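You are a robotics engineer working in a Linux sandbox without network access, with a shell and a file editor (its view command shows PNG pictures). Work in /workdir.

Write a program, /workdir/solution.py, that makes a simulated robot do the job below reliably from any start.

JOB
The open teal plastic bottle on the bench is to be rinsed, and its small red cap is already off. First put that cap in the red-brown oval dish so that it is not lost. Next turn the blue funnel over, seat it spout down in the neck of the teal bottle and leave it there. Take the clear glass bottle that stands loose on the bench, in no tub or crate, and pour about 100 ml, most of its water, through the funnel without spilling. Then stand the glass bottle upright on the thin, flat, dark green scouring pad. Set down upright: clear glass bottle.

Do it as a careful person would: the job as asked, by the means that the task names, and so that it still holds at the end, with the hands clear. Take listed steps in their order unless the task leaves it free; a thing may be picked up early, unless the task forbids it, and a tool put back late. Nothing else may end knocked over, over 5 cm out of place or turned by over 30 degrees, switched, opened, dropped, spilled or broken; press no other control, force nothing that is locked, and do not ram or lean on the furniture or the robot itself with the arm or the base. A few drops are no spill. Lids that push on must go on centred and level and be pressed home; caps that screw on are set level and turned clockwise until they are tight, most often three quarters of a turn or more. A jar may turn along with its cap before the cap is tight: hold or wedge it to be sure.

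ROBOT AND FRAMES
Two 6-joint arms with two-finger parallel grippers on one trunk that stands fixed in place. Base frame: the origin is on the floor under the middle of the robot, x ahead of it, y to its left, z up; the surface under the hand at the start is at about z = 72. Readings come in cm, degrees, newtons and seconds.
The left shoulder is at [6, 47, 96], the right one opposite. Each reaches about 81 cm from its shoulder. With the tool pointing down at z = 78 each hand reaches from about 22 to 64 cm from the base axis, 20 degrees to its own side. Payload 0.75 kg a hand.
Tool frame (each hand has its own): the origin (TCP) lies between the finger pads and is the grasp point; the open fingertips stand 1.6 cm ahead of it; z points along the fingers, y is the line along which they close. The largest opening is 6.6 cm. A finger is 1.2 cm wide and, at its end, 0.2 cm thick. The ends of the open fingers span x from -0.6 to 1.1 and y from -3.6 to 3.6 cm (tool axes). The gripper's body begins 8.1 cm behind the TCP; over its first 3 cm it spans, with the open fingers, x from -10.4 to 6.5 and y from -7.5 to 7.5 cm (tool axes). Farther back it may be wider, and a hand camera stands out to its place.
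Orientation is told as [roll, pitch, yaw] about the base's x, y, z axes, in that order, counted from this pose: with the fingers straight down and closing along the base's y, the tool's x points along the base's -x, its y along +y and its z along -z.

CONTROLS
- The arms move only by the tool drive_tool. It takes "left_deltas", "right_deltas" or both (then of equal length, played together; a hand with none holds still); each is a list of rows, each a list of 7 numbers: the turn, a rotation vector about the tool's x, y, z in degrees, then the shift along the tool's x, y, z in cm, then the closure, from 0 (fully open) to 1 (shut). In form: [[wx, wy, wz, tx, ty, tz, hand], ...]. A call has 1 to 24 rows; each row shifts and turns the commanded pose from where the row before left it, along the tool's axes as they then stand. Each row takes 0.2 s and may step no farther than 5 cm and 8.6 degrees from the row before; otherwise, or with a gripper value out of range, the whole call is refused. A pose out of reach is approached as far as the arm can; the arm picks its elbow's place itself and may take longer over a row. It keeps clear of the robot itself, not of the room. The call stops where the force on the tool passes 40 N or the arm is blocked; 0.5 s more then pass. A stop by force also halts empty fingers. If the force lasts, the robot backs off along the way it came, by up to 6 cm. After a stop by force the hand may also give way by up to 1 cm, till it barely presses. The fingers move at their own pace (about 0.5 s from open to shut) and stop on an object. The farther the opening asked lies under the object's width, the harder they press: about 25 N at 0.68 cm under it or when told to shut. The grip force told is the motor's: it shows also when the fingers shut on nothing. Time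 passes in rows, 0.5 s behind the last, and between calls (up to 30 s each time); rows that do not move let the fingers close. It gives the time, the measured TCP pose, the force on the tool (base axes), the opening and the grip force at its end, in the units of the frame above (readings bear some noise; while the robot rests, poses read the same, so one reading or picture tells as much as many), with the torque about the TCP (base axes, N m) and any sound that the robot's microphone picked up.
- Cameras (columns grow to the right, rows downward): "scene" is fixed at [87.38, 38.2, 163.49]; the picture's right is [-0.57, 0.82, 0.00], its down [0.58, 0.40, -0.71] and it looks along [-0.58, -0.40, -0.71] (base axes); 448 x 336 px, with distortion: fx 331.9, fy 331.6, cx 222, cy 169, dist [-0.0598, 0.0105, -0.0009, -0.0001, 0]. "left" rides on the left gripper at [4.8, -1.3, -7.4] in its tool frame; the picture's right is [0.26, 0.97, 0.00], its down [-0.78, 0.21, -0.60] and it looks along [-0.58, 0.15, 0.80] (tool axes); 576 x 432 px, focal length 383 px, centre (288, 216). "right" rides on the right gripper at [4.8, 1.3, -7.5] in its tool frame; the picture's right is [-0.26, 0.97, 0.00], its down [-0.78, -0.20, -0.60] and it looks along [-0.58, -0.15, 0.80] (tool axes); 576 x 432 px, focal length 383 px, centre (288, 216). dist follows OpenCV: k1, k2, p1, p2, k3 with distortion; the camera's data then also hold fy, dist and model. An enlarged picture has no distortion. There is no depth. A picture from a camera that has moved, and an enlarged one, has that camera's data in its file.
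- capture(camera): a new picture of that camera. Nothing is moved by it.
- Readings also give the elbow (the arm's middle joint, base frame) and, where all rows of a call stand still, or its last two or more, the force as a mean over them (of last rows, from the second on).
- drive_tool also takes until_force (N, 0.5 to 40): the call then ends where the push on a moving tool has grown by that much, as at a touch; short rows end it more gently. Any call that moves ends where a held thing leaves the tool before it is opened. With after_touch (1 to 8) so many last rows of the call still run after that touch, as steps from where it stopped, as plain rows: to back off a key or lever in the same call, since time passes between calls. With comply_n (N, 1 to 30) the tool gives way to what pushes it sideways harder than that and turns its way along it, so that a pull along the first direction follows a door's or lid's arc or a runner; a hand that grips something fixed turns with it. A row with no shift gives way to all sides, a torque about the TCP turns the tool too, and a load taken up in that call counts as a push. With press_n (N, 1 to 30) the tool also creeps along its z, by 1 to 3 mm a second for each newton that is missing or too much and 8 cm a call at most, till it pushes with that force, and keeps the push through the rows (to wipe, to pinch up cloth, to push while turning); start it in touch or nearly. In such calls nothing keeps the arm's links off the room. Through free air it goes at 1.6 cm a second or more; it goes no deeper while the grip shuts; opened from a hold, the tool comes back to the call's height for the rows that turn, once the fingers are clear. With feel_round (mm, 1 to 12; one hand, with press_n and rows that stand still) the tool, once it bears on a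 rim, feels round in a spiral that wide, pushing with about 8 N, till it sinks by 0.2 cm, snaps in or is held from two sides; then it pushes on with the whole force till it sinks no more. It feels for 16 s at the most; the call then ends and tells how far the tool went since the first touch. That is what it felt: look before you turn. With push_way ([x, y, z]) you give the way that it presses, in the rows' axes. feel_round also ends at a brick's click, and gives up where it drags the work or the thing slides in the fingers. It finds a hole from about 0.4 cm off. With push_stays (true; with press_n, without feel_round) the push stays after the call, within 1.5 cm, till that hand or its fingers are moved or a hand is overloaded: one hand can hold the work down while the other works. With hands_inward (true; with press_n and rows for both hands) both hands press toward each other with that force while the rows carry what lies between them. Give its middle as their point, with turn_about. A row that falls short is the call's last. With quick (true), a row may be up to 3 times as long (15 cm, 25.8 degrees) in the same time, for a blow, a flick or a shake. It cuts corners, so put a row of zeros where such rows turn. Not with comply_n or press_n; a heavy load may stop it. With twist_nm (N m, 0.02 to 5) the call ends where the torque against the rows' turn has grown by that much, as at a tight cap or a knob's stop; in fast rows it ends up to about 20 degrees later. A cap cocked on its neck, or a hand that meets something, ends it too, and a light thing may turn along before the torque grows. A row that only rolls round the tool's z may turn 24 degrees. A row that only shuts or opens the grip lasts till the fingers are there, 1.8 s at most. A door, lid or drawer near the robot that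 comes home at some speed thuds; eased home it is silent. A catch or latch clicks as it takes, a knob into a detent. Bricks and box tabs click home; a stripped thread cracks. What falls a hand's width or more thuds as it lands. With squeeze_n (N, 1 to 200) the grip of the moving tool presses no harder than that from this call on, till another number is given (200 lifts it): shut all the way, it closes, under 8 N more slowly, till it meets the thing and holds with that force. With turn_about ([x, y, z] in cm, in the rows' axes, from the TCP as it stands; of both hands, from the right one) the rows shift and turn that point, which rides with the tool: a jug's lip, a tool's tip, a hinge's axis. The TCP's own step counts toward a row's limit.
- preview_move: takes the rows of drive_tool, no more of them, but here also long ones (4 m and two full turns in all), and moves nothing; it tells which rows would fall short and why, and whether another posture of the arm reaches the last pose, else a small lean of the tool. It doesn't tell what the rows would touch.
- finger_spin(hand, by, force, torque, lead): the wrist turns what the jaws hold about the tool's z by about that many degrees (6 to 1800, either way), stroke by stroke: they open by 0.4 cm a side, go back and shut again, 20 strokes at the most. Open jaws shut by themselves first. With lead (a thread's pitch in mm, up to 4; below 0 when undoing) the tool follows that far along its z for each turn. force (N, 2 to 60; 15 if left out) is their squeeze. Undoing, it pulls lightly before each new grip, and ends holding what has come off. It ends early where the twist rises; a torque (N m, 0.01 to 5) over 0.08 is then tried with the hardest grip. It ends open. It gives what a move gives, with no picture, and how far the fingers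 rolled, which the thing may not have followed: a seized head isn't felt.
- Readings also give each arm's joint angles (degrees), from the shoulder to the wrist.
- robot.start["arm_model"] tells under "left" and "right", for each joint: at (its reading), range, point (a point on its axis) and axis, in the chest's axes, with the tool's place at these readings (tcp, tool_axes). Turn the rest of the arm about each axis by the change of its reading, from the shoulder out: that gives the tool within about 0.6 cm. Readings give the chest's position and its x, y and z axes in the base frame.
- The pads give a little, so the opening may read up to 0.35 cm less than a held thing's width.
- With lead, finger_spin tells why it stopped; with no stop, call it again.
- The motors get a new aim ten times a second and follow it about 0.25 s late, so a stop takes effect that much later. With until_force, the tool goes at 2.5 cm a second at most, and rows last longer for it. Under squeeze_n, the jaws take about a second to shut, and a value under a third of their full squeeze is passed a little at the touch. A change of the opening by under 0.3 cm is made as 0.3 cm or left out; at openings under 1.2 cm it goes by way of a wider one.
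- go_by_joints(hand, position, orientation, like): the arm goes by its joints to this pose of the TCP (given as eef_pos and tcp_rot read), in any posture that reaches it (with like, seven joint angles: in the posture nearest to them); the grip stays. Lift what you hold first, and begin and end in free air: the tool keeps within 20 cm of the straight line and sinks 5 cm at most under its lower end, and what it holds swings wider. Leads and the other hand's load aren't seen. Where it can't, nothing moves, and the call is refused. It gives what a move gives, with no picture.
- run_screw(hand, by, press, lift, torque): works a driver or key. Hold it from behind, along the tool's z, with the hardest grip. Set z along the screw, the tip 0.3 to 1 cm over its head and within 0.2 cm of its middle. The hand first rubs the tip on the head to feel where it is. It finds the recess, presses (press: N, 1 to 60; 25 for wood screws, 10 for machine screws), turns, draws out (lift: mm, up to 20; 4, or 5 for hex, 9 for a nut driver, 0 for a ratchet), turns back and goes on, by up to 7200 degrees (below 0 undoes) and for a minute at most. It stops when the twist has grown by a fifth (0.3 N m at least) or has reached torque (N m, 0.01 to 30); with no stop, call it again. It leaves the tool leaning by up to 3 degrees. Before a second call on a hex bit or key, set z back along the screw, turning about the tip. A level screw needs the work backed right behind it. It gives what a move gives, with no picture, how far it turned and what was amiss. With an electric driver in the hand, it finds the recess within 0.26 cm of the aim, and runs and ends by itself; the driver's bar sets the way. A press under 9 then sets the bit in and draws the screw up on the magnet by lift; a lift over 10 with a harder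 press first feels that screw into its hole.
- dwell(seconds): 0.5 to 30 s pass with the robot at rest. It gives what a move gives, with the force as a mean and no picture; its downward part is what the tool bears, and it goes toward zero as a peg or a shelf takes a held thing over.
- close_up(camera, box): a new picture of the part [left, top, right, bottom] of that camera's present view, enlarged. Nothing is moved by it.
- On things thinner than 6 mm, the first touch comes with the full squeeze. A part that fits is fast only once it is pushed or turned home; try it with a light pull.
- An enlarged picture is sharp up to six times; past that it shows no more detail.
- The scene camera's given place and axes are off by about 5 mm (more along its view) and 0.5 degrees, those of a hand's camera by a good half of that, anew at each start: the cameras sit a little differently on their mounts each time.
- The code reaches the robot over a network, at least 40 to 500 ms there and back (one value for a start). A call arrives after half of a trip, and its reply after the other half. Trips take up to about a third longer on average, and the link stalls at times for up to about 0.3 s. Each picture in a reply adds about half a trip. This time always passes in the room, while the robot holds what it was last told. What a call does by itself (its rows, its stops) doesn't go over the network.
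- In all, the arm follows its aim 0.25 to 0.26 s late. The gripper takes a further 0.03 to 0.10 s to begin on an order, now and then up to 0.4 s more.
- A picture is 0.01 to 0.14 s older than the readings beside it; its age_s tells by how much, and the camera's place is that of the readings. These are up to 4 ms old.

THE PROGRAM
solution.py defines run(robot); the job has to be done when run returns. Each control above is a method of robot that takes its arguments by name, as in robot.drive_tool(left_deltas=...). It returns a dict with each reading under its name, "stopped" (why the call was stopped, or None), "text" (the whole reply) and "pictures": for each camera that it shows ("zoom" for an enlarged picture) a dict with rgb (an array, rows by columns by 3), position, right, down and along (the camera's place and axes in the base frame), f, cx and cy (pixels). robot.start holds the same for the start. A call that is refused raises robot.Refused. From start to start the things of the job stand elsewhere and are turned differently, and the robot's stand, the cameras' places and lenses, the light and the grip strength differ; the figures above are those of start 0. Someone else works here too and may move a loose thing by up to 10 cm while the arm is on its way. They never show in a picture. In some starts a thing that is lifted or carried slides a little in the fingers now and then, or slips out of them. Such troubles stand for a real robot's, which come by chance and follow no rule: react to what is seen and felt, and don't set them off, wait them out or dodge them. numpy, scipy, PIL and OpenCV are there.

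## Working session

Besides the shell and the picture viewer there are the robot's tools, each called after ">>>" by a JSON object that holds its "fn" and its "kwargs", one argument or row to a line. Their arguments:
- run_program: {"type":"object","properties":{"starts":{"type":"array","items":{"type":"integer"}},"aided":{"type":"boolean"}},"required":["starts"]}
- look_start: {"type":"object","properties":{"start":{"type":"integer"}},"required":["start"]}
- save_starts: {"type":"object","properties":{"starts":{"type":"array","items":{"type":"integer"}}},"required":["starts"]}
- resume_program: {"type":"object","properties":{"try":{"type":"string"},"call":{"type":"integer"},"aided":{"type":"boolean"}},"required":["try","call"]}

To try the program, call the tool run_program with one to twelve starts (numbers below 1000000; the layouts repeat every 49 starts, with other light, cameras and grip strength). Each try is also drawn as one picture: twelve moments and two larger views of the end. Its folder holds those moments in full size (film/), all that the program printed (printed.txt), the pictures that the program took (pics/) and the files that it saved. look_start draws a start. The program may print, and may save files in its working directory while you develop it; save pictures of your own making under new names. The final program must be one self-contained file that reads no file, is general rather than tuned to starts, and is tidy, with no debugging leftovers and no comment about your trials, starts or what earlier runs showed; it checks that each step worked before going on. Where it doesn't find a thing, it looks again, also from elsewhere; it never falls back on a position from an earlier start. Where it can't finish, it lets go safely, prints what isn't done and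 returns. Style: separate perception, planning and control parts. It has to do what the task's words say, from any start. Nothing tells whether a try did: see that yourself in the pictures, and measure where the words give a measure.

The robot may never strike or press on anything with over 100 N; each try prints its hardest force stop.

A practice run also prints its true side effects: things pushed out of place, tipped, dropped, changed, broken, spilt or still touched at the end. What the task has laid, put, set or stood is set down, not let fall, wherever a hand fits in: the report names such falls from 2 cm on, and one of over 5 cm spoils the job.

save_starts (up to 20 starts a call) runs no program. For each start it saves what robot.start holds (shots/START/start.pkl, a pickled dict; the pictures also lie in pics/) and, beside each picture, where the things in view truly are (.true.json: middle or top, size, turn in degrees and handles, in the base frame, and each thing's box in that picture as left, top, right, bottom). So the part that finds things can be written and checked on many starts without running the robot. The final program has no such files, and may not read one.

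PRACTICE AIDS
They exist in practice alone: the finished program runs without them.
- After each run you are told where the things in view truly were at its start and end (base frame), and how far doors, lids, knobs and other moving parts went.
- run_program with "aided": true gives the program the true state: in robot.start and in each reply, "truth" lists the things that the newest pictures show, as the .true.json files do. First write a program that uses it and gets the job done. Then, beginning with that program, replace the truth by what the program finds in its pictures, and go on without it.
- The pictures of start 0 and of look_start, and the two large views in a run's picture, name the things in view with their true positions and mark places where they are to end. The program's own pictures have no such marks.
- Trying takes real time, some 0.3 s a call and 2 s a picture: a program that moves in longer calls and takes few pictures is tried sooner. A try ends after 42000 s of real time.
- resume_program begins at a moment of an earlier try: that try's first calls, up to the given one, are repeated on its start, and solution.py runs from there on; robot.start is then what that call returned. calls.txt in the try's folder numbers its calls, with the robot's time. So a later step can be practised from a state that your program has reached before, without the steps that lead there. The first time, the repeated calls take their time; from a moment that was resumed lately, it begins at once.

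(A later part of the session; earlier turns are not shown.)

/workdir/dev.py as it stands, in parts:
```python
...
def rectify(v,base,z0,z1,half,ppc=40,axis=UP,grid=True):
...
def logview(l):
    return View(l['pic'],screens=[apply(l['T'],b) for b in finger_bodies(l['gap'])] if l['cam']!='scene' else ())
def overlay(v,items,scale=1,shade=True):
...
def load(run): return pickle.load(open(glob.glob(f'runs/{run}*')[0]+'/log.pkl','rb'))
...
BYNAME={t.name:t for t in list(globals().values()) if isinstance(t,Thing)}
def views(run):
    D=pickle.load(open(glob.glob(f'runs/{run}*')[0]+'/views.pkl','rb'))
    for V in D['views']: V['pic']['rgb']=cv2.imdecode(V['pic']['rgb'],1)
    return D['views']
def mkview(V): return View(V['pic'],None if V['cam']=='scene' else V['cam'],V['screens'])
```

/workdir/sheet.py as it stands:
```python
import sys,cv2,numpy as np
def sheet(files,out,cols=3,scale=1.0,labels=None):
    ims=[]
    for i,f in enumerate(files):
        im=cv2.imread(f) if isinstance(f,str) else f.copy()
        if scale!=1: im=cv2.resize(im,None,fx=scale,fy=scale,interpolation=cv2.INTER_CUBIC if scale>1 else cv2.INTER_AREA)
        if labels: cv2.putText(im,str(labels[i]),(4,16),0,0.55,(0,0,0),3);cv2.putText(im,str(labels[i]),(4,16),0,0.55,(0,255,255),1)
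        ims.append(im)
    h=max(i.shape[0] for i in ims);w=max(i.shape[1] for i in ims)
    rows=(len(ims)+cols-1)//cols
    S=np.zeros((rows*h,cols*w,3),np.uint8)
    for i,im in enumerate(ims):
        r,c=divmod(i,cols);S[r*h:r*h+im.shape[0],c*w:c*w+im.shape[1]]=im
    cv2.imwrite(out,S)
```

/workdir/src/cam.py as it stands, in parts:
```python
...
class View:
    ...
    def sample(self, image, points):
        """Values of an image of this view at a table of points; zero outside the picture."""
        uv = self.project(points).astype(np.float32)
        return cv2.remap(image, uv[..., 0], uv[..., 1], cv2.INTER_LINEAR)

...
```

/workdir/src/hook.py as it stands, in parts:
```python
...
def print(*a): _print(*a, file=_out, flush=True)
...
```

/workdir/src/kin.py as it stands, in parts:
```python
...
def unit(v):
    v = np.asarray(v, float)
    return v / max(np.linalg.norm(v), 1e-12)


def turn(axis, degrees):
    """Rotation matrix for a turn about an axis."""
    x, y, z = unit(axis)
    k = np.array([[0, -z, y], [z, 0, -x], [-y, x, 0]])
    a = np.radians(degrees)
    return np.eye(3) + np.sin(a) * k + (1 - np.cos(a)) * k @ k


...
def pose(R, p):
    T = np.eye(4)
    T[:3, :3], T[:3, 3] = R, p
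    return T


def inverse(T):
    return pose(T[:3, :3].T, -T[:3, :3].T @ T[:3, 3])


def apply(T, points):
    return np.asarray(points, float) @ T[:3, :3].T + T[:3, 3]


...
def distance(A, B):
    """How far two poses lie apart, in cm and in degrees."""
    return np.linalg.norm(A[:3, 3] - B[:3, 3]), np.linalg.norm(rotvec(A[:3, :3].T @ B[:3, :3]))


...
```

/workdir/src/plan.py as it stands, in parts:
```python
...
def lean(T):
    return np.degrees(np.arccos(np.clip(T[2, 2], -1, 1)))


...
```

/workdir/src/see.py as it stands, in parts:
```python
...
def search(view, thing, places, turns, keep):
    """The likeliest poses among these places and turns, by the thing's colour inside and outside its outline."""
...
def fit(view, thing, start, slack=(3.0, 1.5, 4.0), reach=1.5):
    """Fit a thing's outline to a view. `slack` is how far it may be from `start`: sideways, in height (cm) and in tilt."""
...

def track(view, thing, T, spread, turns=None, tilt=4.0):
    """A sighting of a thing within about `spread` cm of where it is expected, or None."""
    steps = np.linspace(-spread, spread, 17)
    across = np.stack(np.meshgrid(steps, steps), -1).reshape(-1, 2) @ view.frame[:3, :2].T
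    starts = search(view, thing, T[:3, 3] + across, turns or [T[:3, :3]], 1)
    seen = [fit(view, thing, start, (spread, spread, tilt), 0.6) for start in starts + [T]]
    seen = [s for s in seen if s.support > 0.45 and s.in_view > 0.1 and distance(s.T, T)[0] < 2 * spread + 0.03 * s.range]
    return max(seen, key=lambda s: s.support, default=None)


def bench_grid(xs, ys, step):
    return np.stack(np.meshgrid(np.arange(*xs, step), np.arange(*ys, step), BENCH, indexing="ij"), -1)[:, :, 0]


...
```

View /workdir/tmp/a.png

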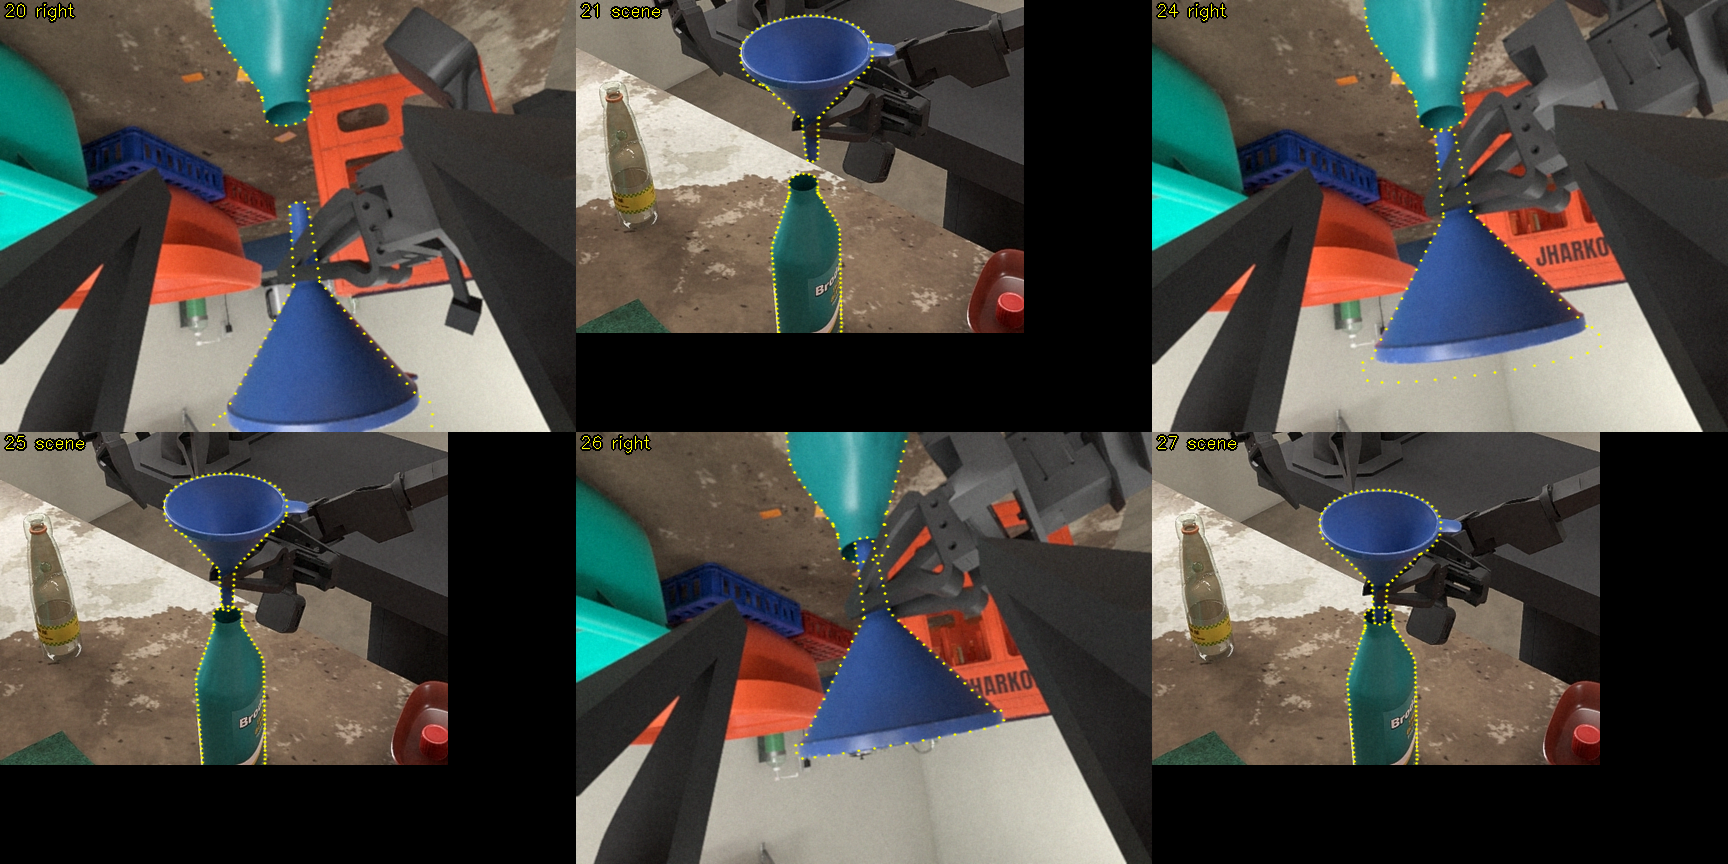

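```bash
cd /workdir && python - <<'E'
import re
s=open('src/see.py').read()
old=s[s.index('def track('):s.index('def bench_grid')]
new='''def track(view, thing, T, spread, turns=None, tilt=4.0):
    """A sighting of a thing within about `spread` cm of where it is expected, or None."""
    steps = np.linspace(-spread, spread, 17)
    across = np.stack(np.meshgrid(steps, steps), -1).reshape(-1, 2) @ view.frame[:3, :2].T
    along = spread * unit(T[:3, 3] - view.eye)
    starts = [start for depth in (0, -0.6, 0.6)
              for start in search(view, thing, T[:3, 3] + depth * along + across, turns or [T[:3, :3]], 1)]
    seen = [fit(view, thing, start, (spread, spread, tilt), reach) for start in starts + [T] for reach in (0.5, 1.2)]
    seen = [s for s in seen if s.support > 0.45 and s.in_view > 0.1 and distance(s.T, T)[0] < 2 * spread + 0.03 * s.range]
    return max(seen, key=lambda s: s.support - 0.02 * distance(s.T, T)[0] / spread, default=None)


'''
open('src/see.py','w').write(s.replace(old,new))
E
cat > t_track.py <<'E'
from dev import *
import time
Vs=views(sys.argv[1]); ims=[];lab=[]
for i,V in enumerate(Vs):
    items=[]
    for kind,name,T,sup,T0 in V['seen']:
        if kind=='track':
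            v=mkview(V); th=BYNAME[name]; t=time.time()
            s=track(v,th,T0,3.5 if i>=20 else 3.0,tilt=8 if name=='funnel' and i>=20 else 4)
            print(i,V['cam'],name,None if T is None else (T[:3,3],round(sup,2)),'->',None if s is None else (s.T[:3,3],s.T[:3,2],round(s.support,2), apply(s.T,[0,0,th.height])),f'{time.time()-t:.2f}')
            if s: items.append((th,s.T))
    if i>=20: ims.append(overlay(mkview(V),items,shade=False)); lab.append(i)
sheet(ims,'tmp/a.png',4,.8,lab)
E
python t_track.py 014
```

```text
7 left red cap (array([37.61,  5.05, 70.91]), np.float64(0.97)) -> (array([37.61,  5.05, 70.91]), array([-0.03,  0.06,  1.  ]), np.float64(0.98), array([37.54,  5.21, 73.7 ])) 0.11
8 left red cap (array([37.11,  4.6 , 71.57]), np.float64(1.0)) -> (array([37.1 ,  4.61, 71.6 ]), array([-0.03, -0.01,  1.  ]), np.float64(1.0), array([37.03,  4.57, 74.4 ])) 0.12
12 left oval dish (array([32.64, 19.35, 72.16]), np.float64(0.67)) -> (array([32.65, 19.34, 72.16]), array([0.03, 0.  , 1.  ]), np.float64(0.67), array([32.73, 19.36, 75.16])) 0.12
13 left red cap None -> None 0.11
15 left funnel None -> (array([53.37, 27.39, 72.35]), array([-0.02,  0.02,  1.  ]), np.float64(1.02), array([53.08, 27.69, 84.84])) 0.09
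17 left funnel (array([53.89, 28.35, 72.48]), np.float64(0.98)) -> (array([53.48, 27.84, 72.36]), array([-0.03,  0.01,  1.  ]), np.float64(1.0), array([53.09, 27.9 , 84.85])) 0.13
18 left funnel (array([53.97, 28.47, 72.47]), np.float64(0.99)) -> (array([53.67, 28.01, 72.32]), array([-0.05, -0.01,  1.  ]), np.float64(1.0), array([53.09, 27.91, 84.8 ])) 0.13
19 left funnel (array([53.9 , 28.74, 72.33]), np.float64(0.9)) -> (array([53.63, 28.27, 72.15]), array([-0.05, -0.02,  1.  ]), np.float64(0.92), array([53.03, 28.04, 84.63])) 0.14
20 right funnel (array([ 53.23,   3.25, 114.38]), np.float64(0.69)) -> (array([ 54.52,   6.33, 114.06]), array([-0.09, -0.03, -1.  ]), np.float64(0.73), array([ 53.4 ,   5.91, 101.62])) 0.13
20 right teal bottle (array([51.35,  3.78, 71.59]), np.float64(1.0)) -> (array([51.39,  3.79, 71.62]), array([ 0.02, -0.02,  1.  ]), np.float64(1.0), array([51.89,  3.36, 96.11])) 0.11
21 scene funnel (array([ 54.68,   6.91, 114.1 ]), np.float64(0.82)) -> (array([ 54.46,   6.72, 114.08]), array([-0.05, -0.02, -1.  ]), np.float64(0.88), array([ 53.85,   6.44, 101.6 ])) 0.10
21 scene teal bottle (array([51.91,  3.7 , 71.63]), np.float64(0.77)) -> (array([51.91,  3.7 , 71.63]), array([ 0.01, -0.01,  1.  ]), np.float64(0.77), array([52.13,  3.52, 96.13])) 0.12
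22 right funnel (array([ 52.17,   2.95, 112.08]), np.float64(0.52)) -> (array([ 52.77,   4.49, 111.69]), array([-0.05, -0.08, -1.  ]), np.float64(0.73), array([52.13,  3.48, 99.24])) 0.14
22 right teal bottle (array([51.16,  3.48, 71.94]), np.float64(0.98)) -> (array([51.11,  3.39, 72.05]), array([ 0.02, -0.02,  1.  ]), np.float64(1.0), array([51.57,  2.79, 96.53])) 0.12
23 scene funnel (array([ 53.25,   5.43, 111.69]), np.float64(0.81)) -> (array([ 52.92,   5.16, 111.58]), array([-0.02, -0.09, -1.  ]), np.float64(0.88), array([52.65,  4.05, 99.13])) 0.10
23 scene teal bottle (array([51.65,  3.46, 71.4 ]), np.float64(0.75)) -> (array([50.94,  2.73, 70.42]), array([ 0.  , -0.01,  1.  ]), np.float64(0.77), array([50.95,  2.44, 94.92])) 0.12
24 right funnel (array([ 51.43,   1.36, 110.76]), np.float64(0.51)) -> (array([ 52.24,   3.5 , 110.1 ]), array([-0.02, -0.01, -1.  ]), np.float64(0.71), array([51.93,  3.32, 97.61])) 0.14
24 right teal bottle (array([51.15,  3.44, 71.97]), np.float64(0.98)) -> (array([51.13,  3.37, 72.03]), array([ 0.02, -0.02,  1.  ]), np.float64(0.98), array([51.64,  2.92, 96.52])) 0.11
25 scene funnel (array([ 52.6 ,   4.31, 110.04]), np.float64(0.85)) -> (array([ 52.39,   4.09, 109.93]), array([-0.  , -0.02, -1.  ]), np.float64(0.88), array([52.38,  3.82, 97.43])) 0.10
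25 scene teal bottle (array([51.53,  3.3 , 71.09]), np.float64(0.73)) -> (array([50.76,  2.51, 70.21]), array([ 0.  , -0.01,  1.  ]), np.float64(0.76), array([50.79,  2.34, 94.71])) 0.11
26 right funnel (array([ 51.94,   3.31, 108.18]), np.float64(0.75)) -> (array([ 51.96,   3.37, 108.17]), array([-0.02, -0.02, -1.  ]), np.float64(0.73), array([51.76,  3.13, 95.68])) 0.13
26 right teal bottle (array([51.2 ,  3.35, 71.92]), np.float64(0.8)) -> (array([51.27,  3.59, 71.79]), array([ 0.02, -0.02,  1.  ]), np.float64(0.83), array([51.81,  3.01, 96.28])) 0.11
27 scene funnel (array([ 52.51,   4.52, 108.13]), np.float64(0.82)) -> (array([ 52.28,   4.26, 107.99]), array([ 0.  , -0.05, -1.  ]), np.float64(0.86), array([52.31,  3.66, 95.5 ])) 0.10
27 scene teal bottle (array([51.19,  2.99, 70.71]), np.float64(0.73)) -> (array([50.59,  2.37, 69.99]), array([ 0.01, -0.01,  1.  ]), np.float64(0.74), array([50.81,  2.18, 94.49])) 0.10
```

```bash
cd /workdir && cat src/e3.py && python - <<'E'
from dev import *
L=load('009')
for i,l in enumerate(L): print(i,l['tag'],l['cam'],l.get('gap'))
ims=[np.ascontiguousarray(L[i]['pic']['rgb'][...,::-1]) for i in (4,7,9,11,13,15,17,19,21,23) if i<len(L)]
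sheet(ims,'tmp/a.png',4,.8,[4,7,9,11,13,15,17,19,21,23])
E
```

```text
def run(robot):
    tr={t['name']:np.array(t['centre']) for t in robot.start['truth']}
    R=Arm(robot,'right'); HG=8.5
    g=tr['dirty bottle'].copy(); g[2]=72
    az=azim(R,g)+10; Rg=tool_axes(az,20); ax=np.array([np.cos(np.radians(az)),np.sin(np.radians(az)),0])
    R.line(pose(R.cmd[:3,:3],[32,-40,116]))
    R.joints(min(R.kin.solutions(pose(Rg,g+[0,0,22]-10*ax)),key=lambda q:abs(q[3])))
    B=pose(np.eye(3),g)
    def look(tag,B):
        B,a,b=fit_label(View(R.snap(tag)),B); print('fit',B[:3,3],B[:3,2].round(3),round(a,2),round(b,2),'in tool',apply(inverse(R.T)@B,[0,0,HG]),(inverse(R.T)@B)[:3,2]); return B
    for back,up in ((10,HG),(7,HG),(4,HG)):
        if back==10: R.line(pose(Rg,g+[0,0,up]-back*ax))
        else: servo(R,pose(Rg,B[:3,3]+B[:3,2]*up-back*ax))
        B=look('pre',B)
    servo(R,pose(Rg,B[:3,3]+B[:3,2]*HG+0.7*ax))
    B=look('at',B)
    R.rows([R.cmd],[1.0]); R.rows([R.cmd]*3)
    B=look('shut',B); R.snap('shut','scene',scene_box(robot,g+[0,0,11],14))
    H=inverse(R.T)@B
    for k in (3,5,10):
        R.line(pose(R.cmd[:3,:3],R.cmd[:3,3]+[0,0,k]),step=0.7)
        look('up',R.T@H)
    P=R.cmd[:3,3].copy(); R0=R.cmd[:3,:3].copy()
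    for tilt in (45,70,76,80,84,88,92):
        T=pose(turn(ax,-tilt)@R0,P); print(tilt)
        R.line(T,ang=3)
        R.snap(f't{tilt}'); R.snap(f't{tilt}','scene',scene_box(robot,P-[0,0,2]+4*np.cross(UP,ax),13))
        R.rows([R.cmd]*12)
    R.snap('late');R.snap('late','scene',scene_box(robot,P-[0,0,2],13))
    R.line(pose(R0,P))
    look('back',R.T@H);R.snap('back','scene',scene_box(robot,P-[0,0,2],13))
    dump()
0 pre right 6.59
1 pre right 6.59
2 pre right 6.59
3 at right 6.59
4 shut right 5.28
5 shut scene 5.28
6 up right 5.28
7 up right 5.28
8 up right 5.28
9 t45 right 5.28
10 t45 scene 5.28
11 t70 right 5.28
12 t70 scene 5.28
13 t76 right 5.28
14 t76 scene 5.28
15 t80 right 5.28
16 t80 scene 5.28
17 t84 right 5.28
18 t84 scene 5.28
19 t88 right 5.28
20 t88 scene 5.28
21 t92 right 5.28
22 t92 scene 5.28
23 late right 5.28
24 late scene 5.28
25 back right 5.28
26 back scene 5.28
```

View /workdir/tmp/a.png

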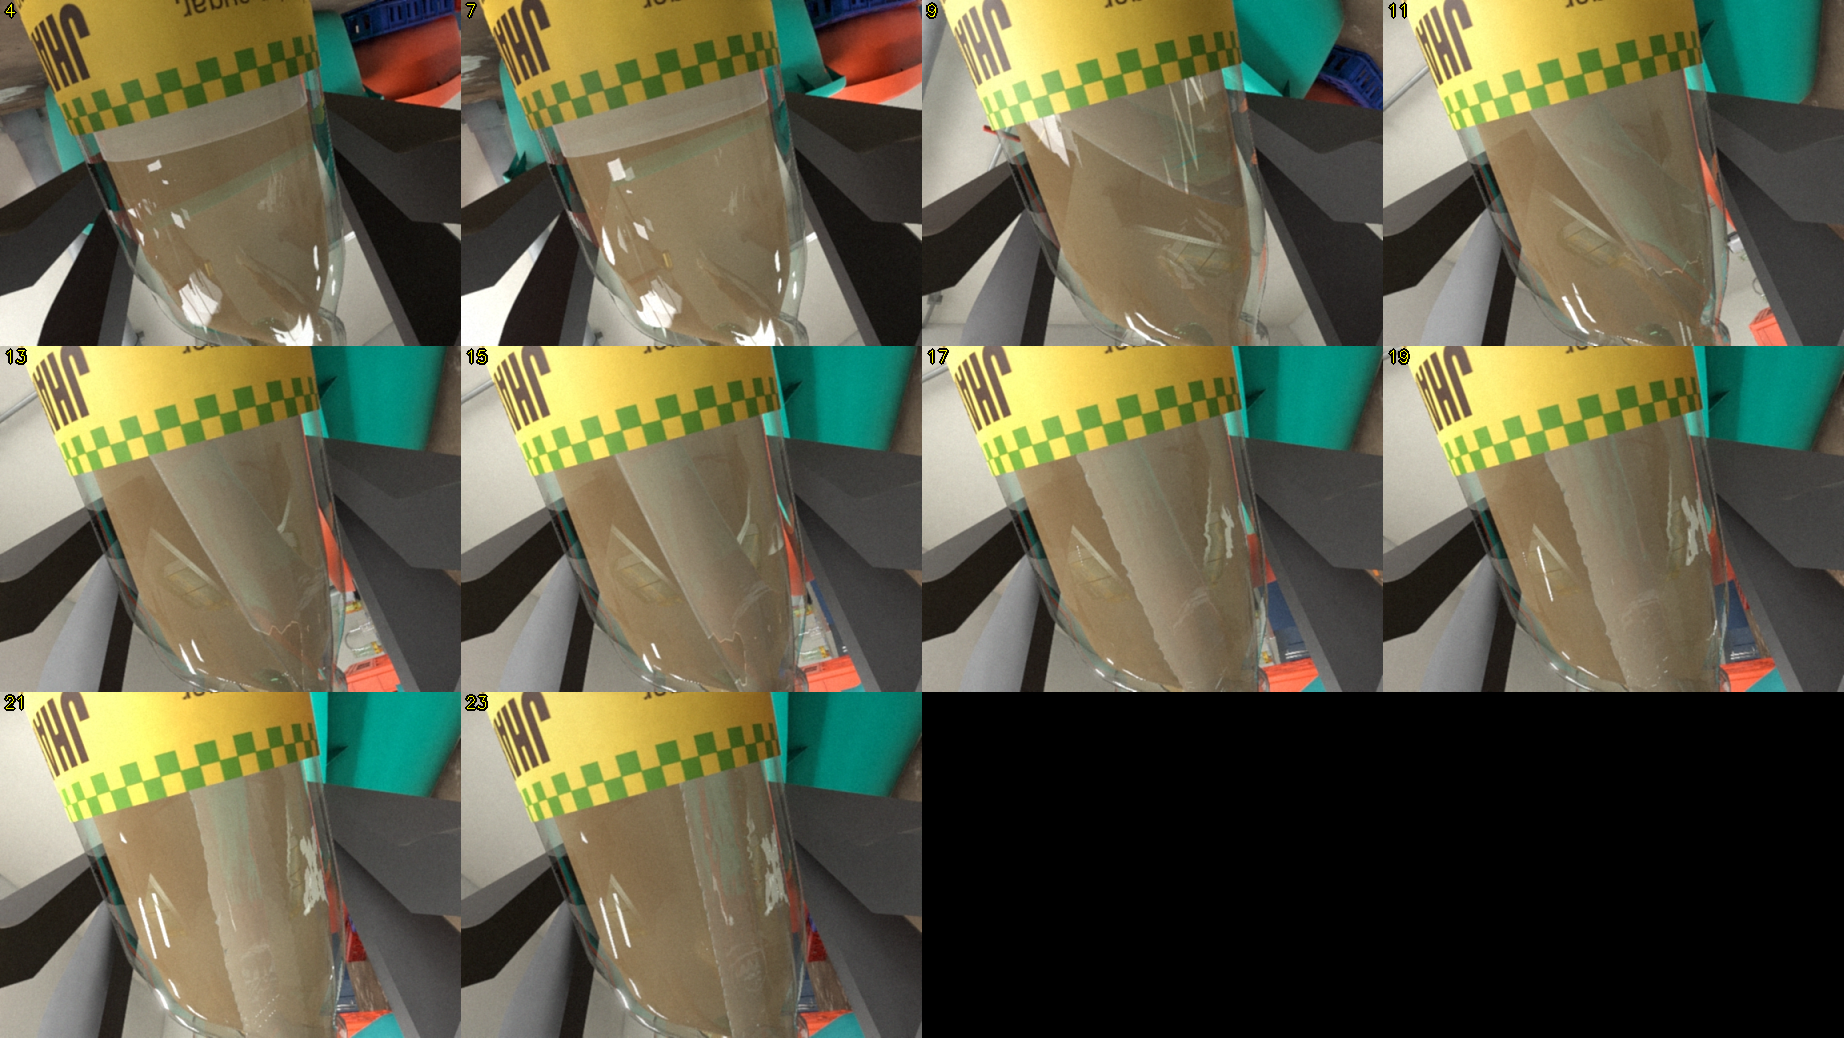

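```bash
cd /workdir && python - <<'E'
from dev import *
L=load('009')
tr=[t for t in L[0]['truth'] if t['name']=='dirty bottle'][0]; print(tr)
ims=[]
for i in (5,26):
    v=logview(L[i]); l=L[i]
    print(l.keys())
v=logview(L[5]); T=pose(np.eye(3),[*tr['centre'][:2],72]); s=track(v,GLASS,T,3); print(s.T,s.support)
ims.append(rectify(v,s.T[:3,3],-1,24,4,36))
Vs=views('014')
for i in (21,25):
    v=mkview(Vs[i]); s=track(v,GLASS,pose(np.eye(3),[51.2,-31,72]),3,tilt=1); print(s.T[:3,3],s.support); ims.append(rectify(v,s.T[:3,3],-1,24,4,36))
for i in (0,1):
    v=logview(L[i]); s=track(v,GLASS,pose(np.eye(3),[*tr['centre'][:2],72]),4); print(s.T[:3,3],s.support); ims.append(rectify(v,s.T[:3,3],-1,24,4,36,axis=s.T[:3,2]))
sheet(ims,'tmp/a.png',5,1)
E
```

```text
{'name': 'dirty bottle', 'centre': [50.5, -32.2, 83.4], 'size': [5.9, 5.6, 22.8], 'yaw': 0.0, 'tilt': 0, 'foot_top_z': [72.0, 94.8]}
dict_keys(['tag', 'side', 'cam', 'T', 'cmd', 'q', 'pic', 'truth', 'gap'])
dict_keys(['tag', 'side', 'cam', 'T', 'cmd', 'q', 'pic', 'truth', 'gap'])
[[  1.     0.     0.01  50.92]
 [  0.     1.    -0.04 -31.93]
 [ -0.01   0.04   1.    71.27]
 [  0.     0.     0.     1.  ]] 0.7125
[ 50.39 -32.71  70.51] 0.7625
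[ 50.41 -32.64  70.56] 0.75625
[ 51.5  -34.9   71.62] 0.95625
[ 51.58 -34.65  71.69] 0.972972972972973
```

View /workdir/tmp/a.png

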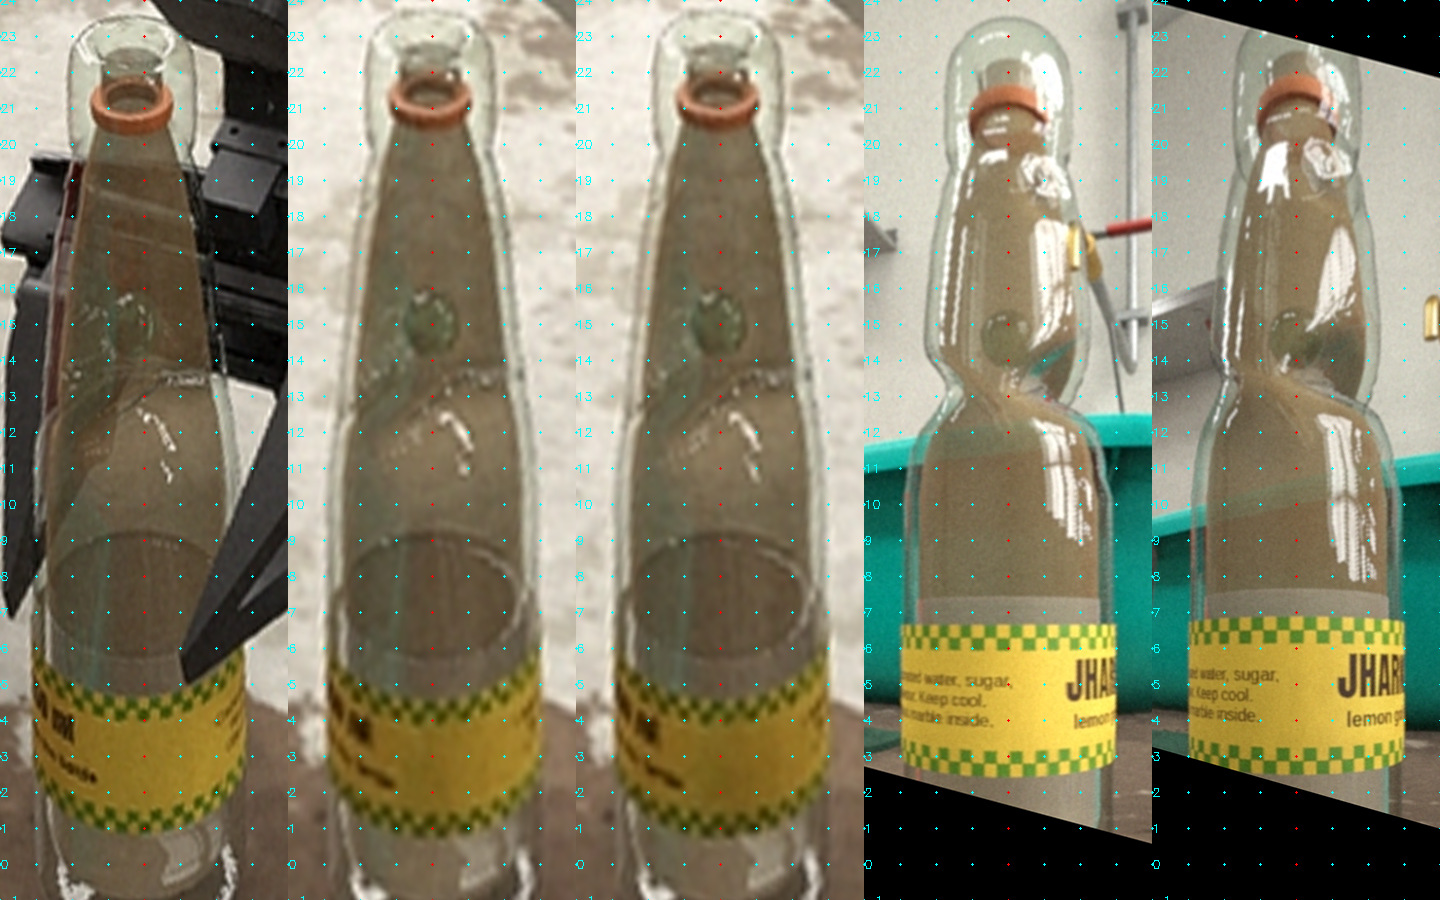

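```bash
cd /workdir && cat > src/water.py <<'E'
GLASS_INSIDE = np.array([(0.7, 2.5), (10.5, 2.5), (12, 2.35), (14, 2.1), (16, 1.9), (18, 1.6), (20, 1.15), (21, 0.8), (22.8, 0.8)])


def water_volume(up, level):
    """Millilitres in the glass bottle below the plane up . p = level, which is given in the bottle's frame."""
    z, dz = np.linspace(*GLASS_INSIDE[[0, -1], 0], 400, retstep=True)
    r = np.interp(z, *GLASS_INSIDE.T)
    a = np.arccos(np.clip((up[2] * z - level) / (r * max(np.hypot(*up[:2]), 0.02)), -1, 1))
    return dz * np.sum(r * r * (a - np.sin(a) * np.cos(a)))


def water_line(view, T, up):
    """Where the water ends on the wall above the label: a point in the bottle's frame, the plane's normal, and how clear it is.

    The dry wall looks browner than the wet one."""
    x, y, _ = apply(inverse(T), view.eye)
    step, radius = 0.03, GLASS_INSIDE[0, 1]
    z, angle = np.meshgrid(np.arange(6.85, 10.8, step), np.arctan2(y, x) + np.arange(-1.0, 1.0, step / radius), indexing="ij")
    wall = np.stack([radius * np.cos(angle), radius * np.sin(angle), z], -1)
    rgb = view.sample(view.smooth, apply(T, wall)) + 4
    brown = cv2.GaussianBlur(np.log(rgb[..., 0] / rgb[..., 2]), (0, 0), 1.5)
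    along, around = np.gradient(brown, step)
    tangent = np.stack([-np.sin(angle), np.cos(angle), 0 * z], -1)
    best = (0.0, None, None)
    for tilt in np.arange(-6, 6.1, 1.0):
        normal = turn([x, y, 0], tilt) @ up
        slope = np.hypot(tangent @ normal, normal[2])
        rise = np.clip((along * normal[2] + around * (tangent @ normal)) / slope, -1.0, 1.0)
        bins = np.round((wall @ normal + 5) / step).astype(int)
        score = gaussian_filter1d(np.bincount(bins.ravel(), (rise * slope).ravel()), 1.0) / (gaussian_filter1d(np.bincount(bins.ravel(), slope.ravel()), 1.0) + 40)
        if score.max() > best[0]:
            best = score.max(), wall[bins == score.argmax()].mean(0), normal
    return best, brown
E
cat > t_water.py <<'E'
from dev import *
from scipy.ndimage import gaussian_filter1d
exec(open('src/water.py').read())
L=load('009'); ims=[]
tr=[t for t in L[0]['truth'] if t['name']=='dirty bottle'][0]
T=pose(np.eye(3),[51.5,-34.9,71.6])
for i in (0,1,2,3,4):
    s=track(logview(L[i]),GLASS,T,1.0,tilt=2); T=s.T; H=inverse(L[i]['T'])@T; print(i,apply(H,[0,0,8.5]),H[:3,2],s.support,s.in_view)
for i in (4,6,7,8,9,11,13,15,17,19,21,23,25):
    v=logview(L[i]); s=fit(v,GLASS,L[i]['T']@H,(0.3,0.5,1.5),0.3); T=s.T; h=inverse(L[i]['T'])@T
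    up=T[2,:3]; (sc,p,n),brown=water_line(v,T,up)
    print(i,L[i]['tag'],apply(h,[0,0,8.5]),h[:3,2],f'{s.support:.2f} tilt {lean(T):.1f}',up,'|',f'{sc:.2f}',p,f'{np.degrees(np.arccos(n[2])):.1f}', f'V {water_volume(up,up@p):.1f} {water_volume(n,n@p):.1f} lip {n@p-(n[2]*22.8-0.8*np.hypot(*n[:2])):.2f}')
    ims.append(cv2.applyColorMap(np.clip((brown-0.1)*300,0,255).astype(np.uint8),cv2.COLORMAP_JET)[::-1])
sheet(ims,'tmp/a.png',7,1.5)
E
python t_water.py
```

```text
0 [-2.88 -3.02  9.46] [-0.95  0.05 -0.32] 0.95625 1.0
1 [-2.9   0.2   6.44] [-0.95  0.03 -0.32] 0.9662162162162162 0.925
2 [-1.73  0.21  3.5 ] [-0.95  0.03 -0.32] 0.9173553719008265 0.75625
3 [ 0.45  0.19 -0.84] [-0.95  0.02 -0.31] 0.8311688311688312 0.48125
4 [ 0.43 -0.25 -0.95] [-0.95  0.01 -0.31] 0.868421052631579 0.475
4 shut [ 0.43 -0.25 -0.95] [-0.95  0.01 -0.31] 0.84 tilt 2.1 [-0.02 -0.03  1.  ] | 0.76 [-2.01 -0.61  7.37] 1.7 V 132.6 132.6 lip -15.34
6 up [ 0.5  -0.28 -0.93] [-0.94  0.01 -0.33] 0.88 tilt 2.3 [-0.03 -0.02  1.  ] | 0.78 [-2.01 -0.61  7.37] 2.3 V 133.2 133.2 lip -15.30
7 up [ 0.48 -0.25 -0.91] [-0.94  0.01 -0.33] 0.94 tilt 2.3 [-0.03 -0.02  1.  ] | 0.78 [-2.01 -0.62  7.37] 2.2 V 133.2 133.2 lip -15.30
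8 up [ 0.46 -0.27 -0.93] [-0.94  0.01 -0.33] 1.00 tilt 3.3 [-0.05 -0.02  1.  ] | 0.72 [-2.01 -0.61  7.31] 3.4 V 132.8 132.8 lip -15.29
9 t45 [ 0.46 -0.26 -0.86] [-0.95  0.01 -0.32] 0.56 tilt 45.0 [ 0.31 -0.63  0.71] | 0.63 [-2.26 -0.11  8.53] 44.0 V 136.5 137.0 lip -10.34
11 t70 [ 0.48 -0.21 -0.86] [-0.94  0.01 -0.33] 0.77 tilt 70.3 [ 0.44 -0.83  0.34] | 0.68 [-2.27 -0.94  8.84] 69.3 V 144.3 145.2 lip -4.41
13 t76 [ 0.44 -0.2  -0.87] [-0.94  0.01 -0.33] 0.80 tilt 76.4 [ 0.46 -0.86  0.23] | 0.72 [-2.21 -1.12  8.82] 75.4 V 148.1 149.0 lip -2.79
15 t80 [ 0.43 -0.21 -0.83] [-0.94  0.01 -0.33] 0.78 tilt 80.1 [ 0.47 -0.87  0.17] | 0.72 [-2.18 -1.21  8.81] 80.1 V 150.7 150.7 lip -1.59
17 t84 [ 0.44 -0.17 -0.85] [-0.94  0.01 -0.33] 0.75 tilt 84.5 [ 0.47 -0.88  0.1 ] | 0.69 [-2.13 -1.31  8.82] 83.5 V 161.7 160.8 lip -0.64
19 t88 [ 0.42 -0.21 -0.86] [-0.94  0.01 -0.33] 0.75 tilt 88.1 [ 0.47 -0.88  0.03] | 0.69 [-2.13 -1.3   8.82] 89.0 V 165.6 167.7 lip 0.70
21 t92 [ 0.4  -0.27 -0.81] [-0.94  0.01 -0.33] 0.71 tilt 92.5 [ 0.47 -0.88 -0.04] | 0.71 [-2.27 -1.05  8.82] 94.5 V 149.7 152.8 lip 1.74
23 late [ 0.46 -0.21 -0.87] [-0.94  0.01 -0.33] 0.78 tilt 92.6 [ 0.47 -0.88 -0.04] | 0.69 [-2.44 -0.54  8.8 ] 92.6 V 102.3 102.3 lip 0.75
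25 back [ 0.51 -0.21 -0.93] [-0.94  0.01 -0.33] 1.00 tilt 3.2 [-0.05 -0.03  1.  ] | 0.13 [-2.01 -0.62  9.85] 6.2 V 182.5 182.5 lip -12.67
```

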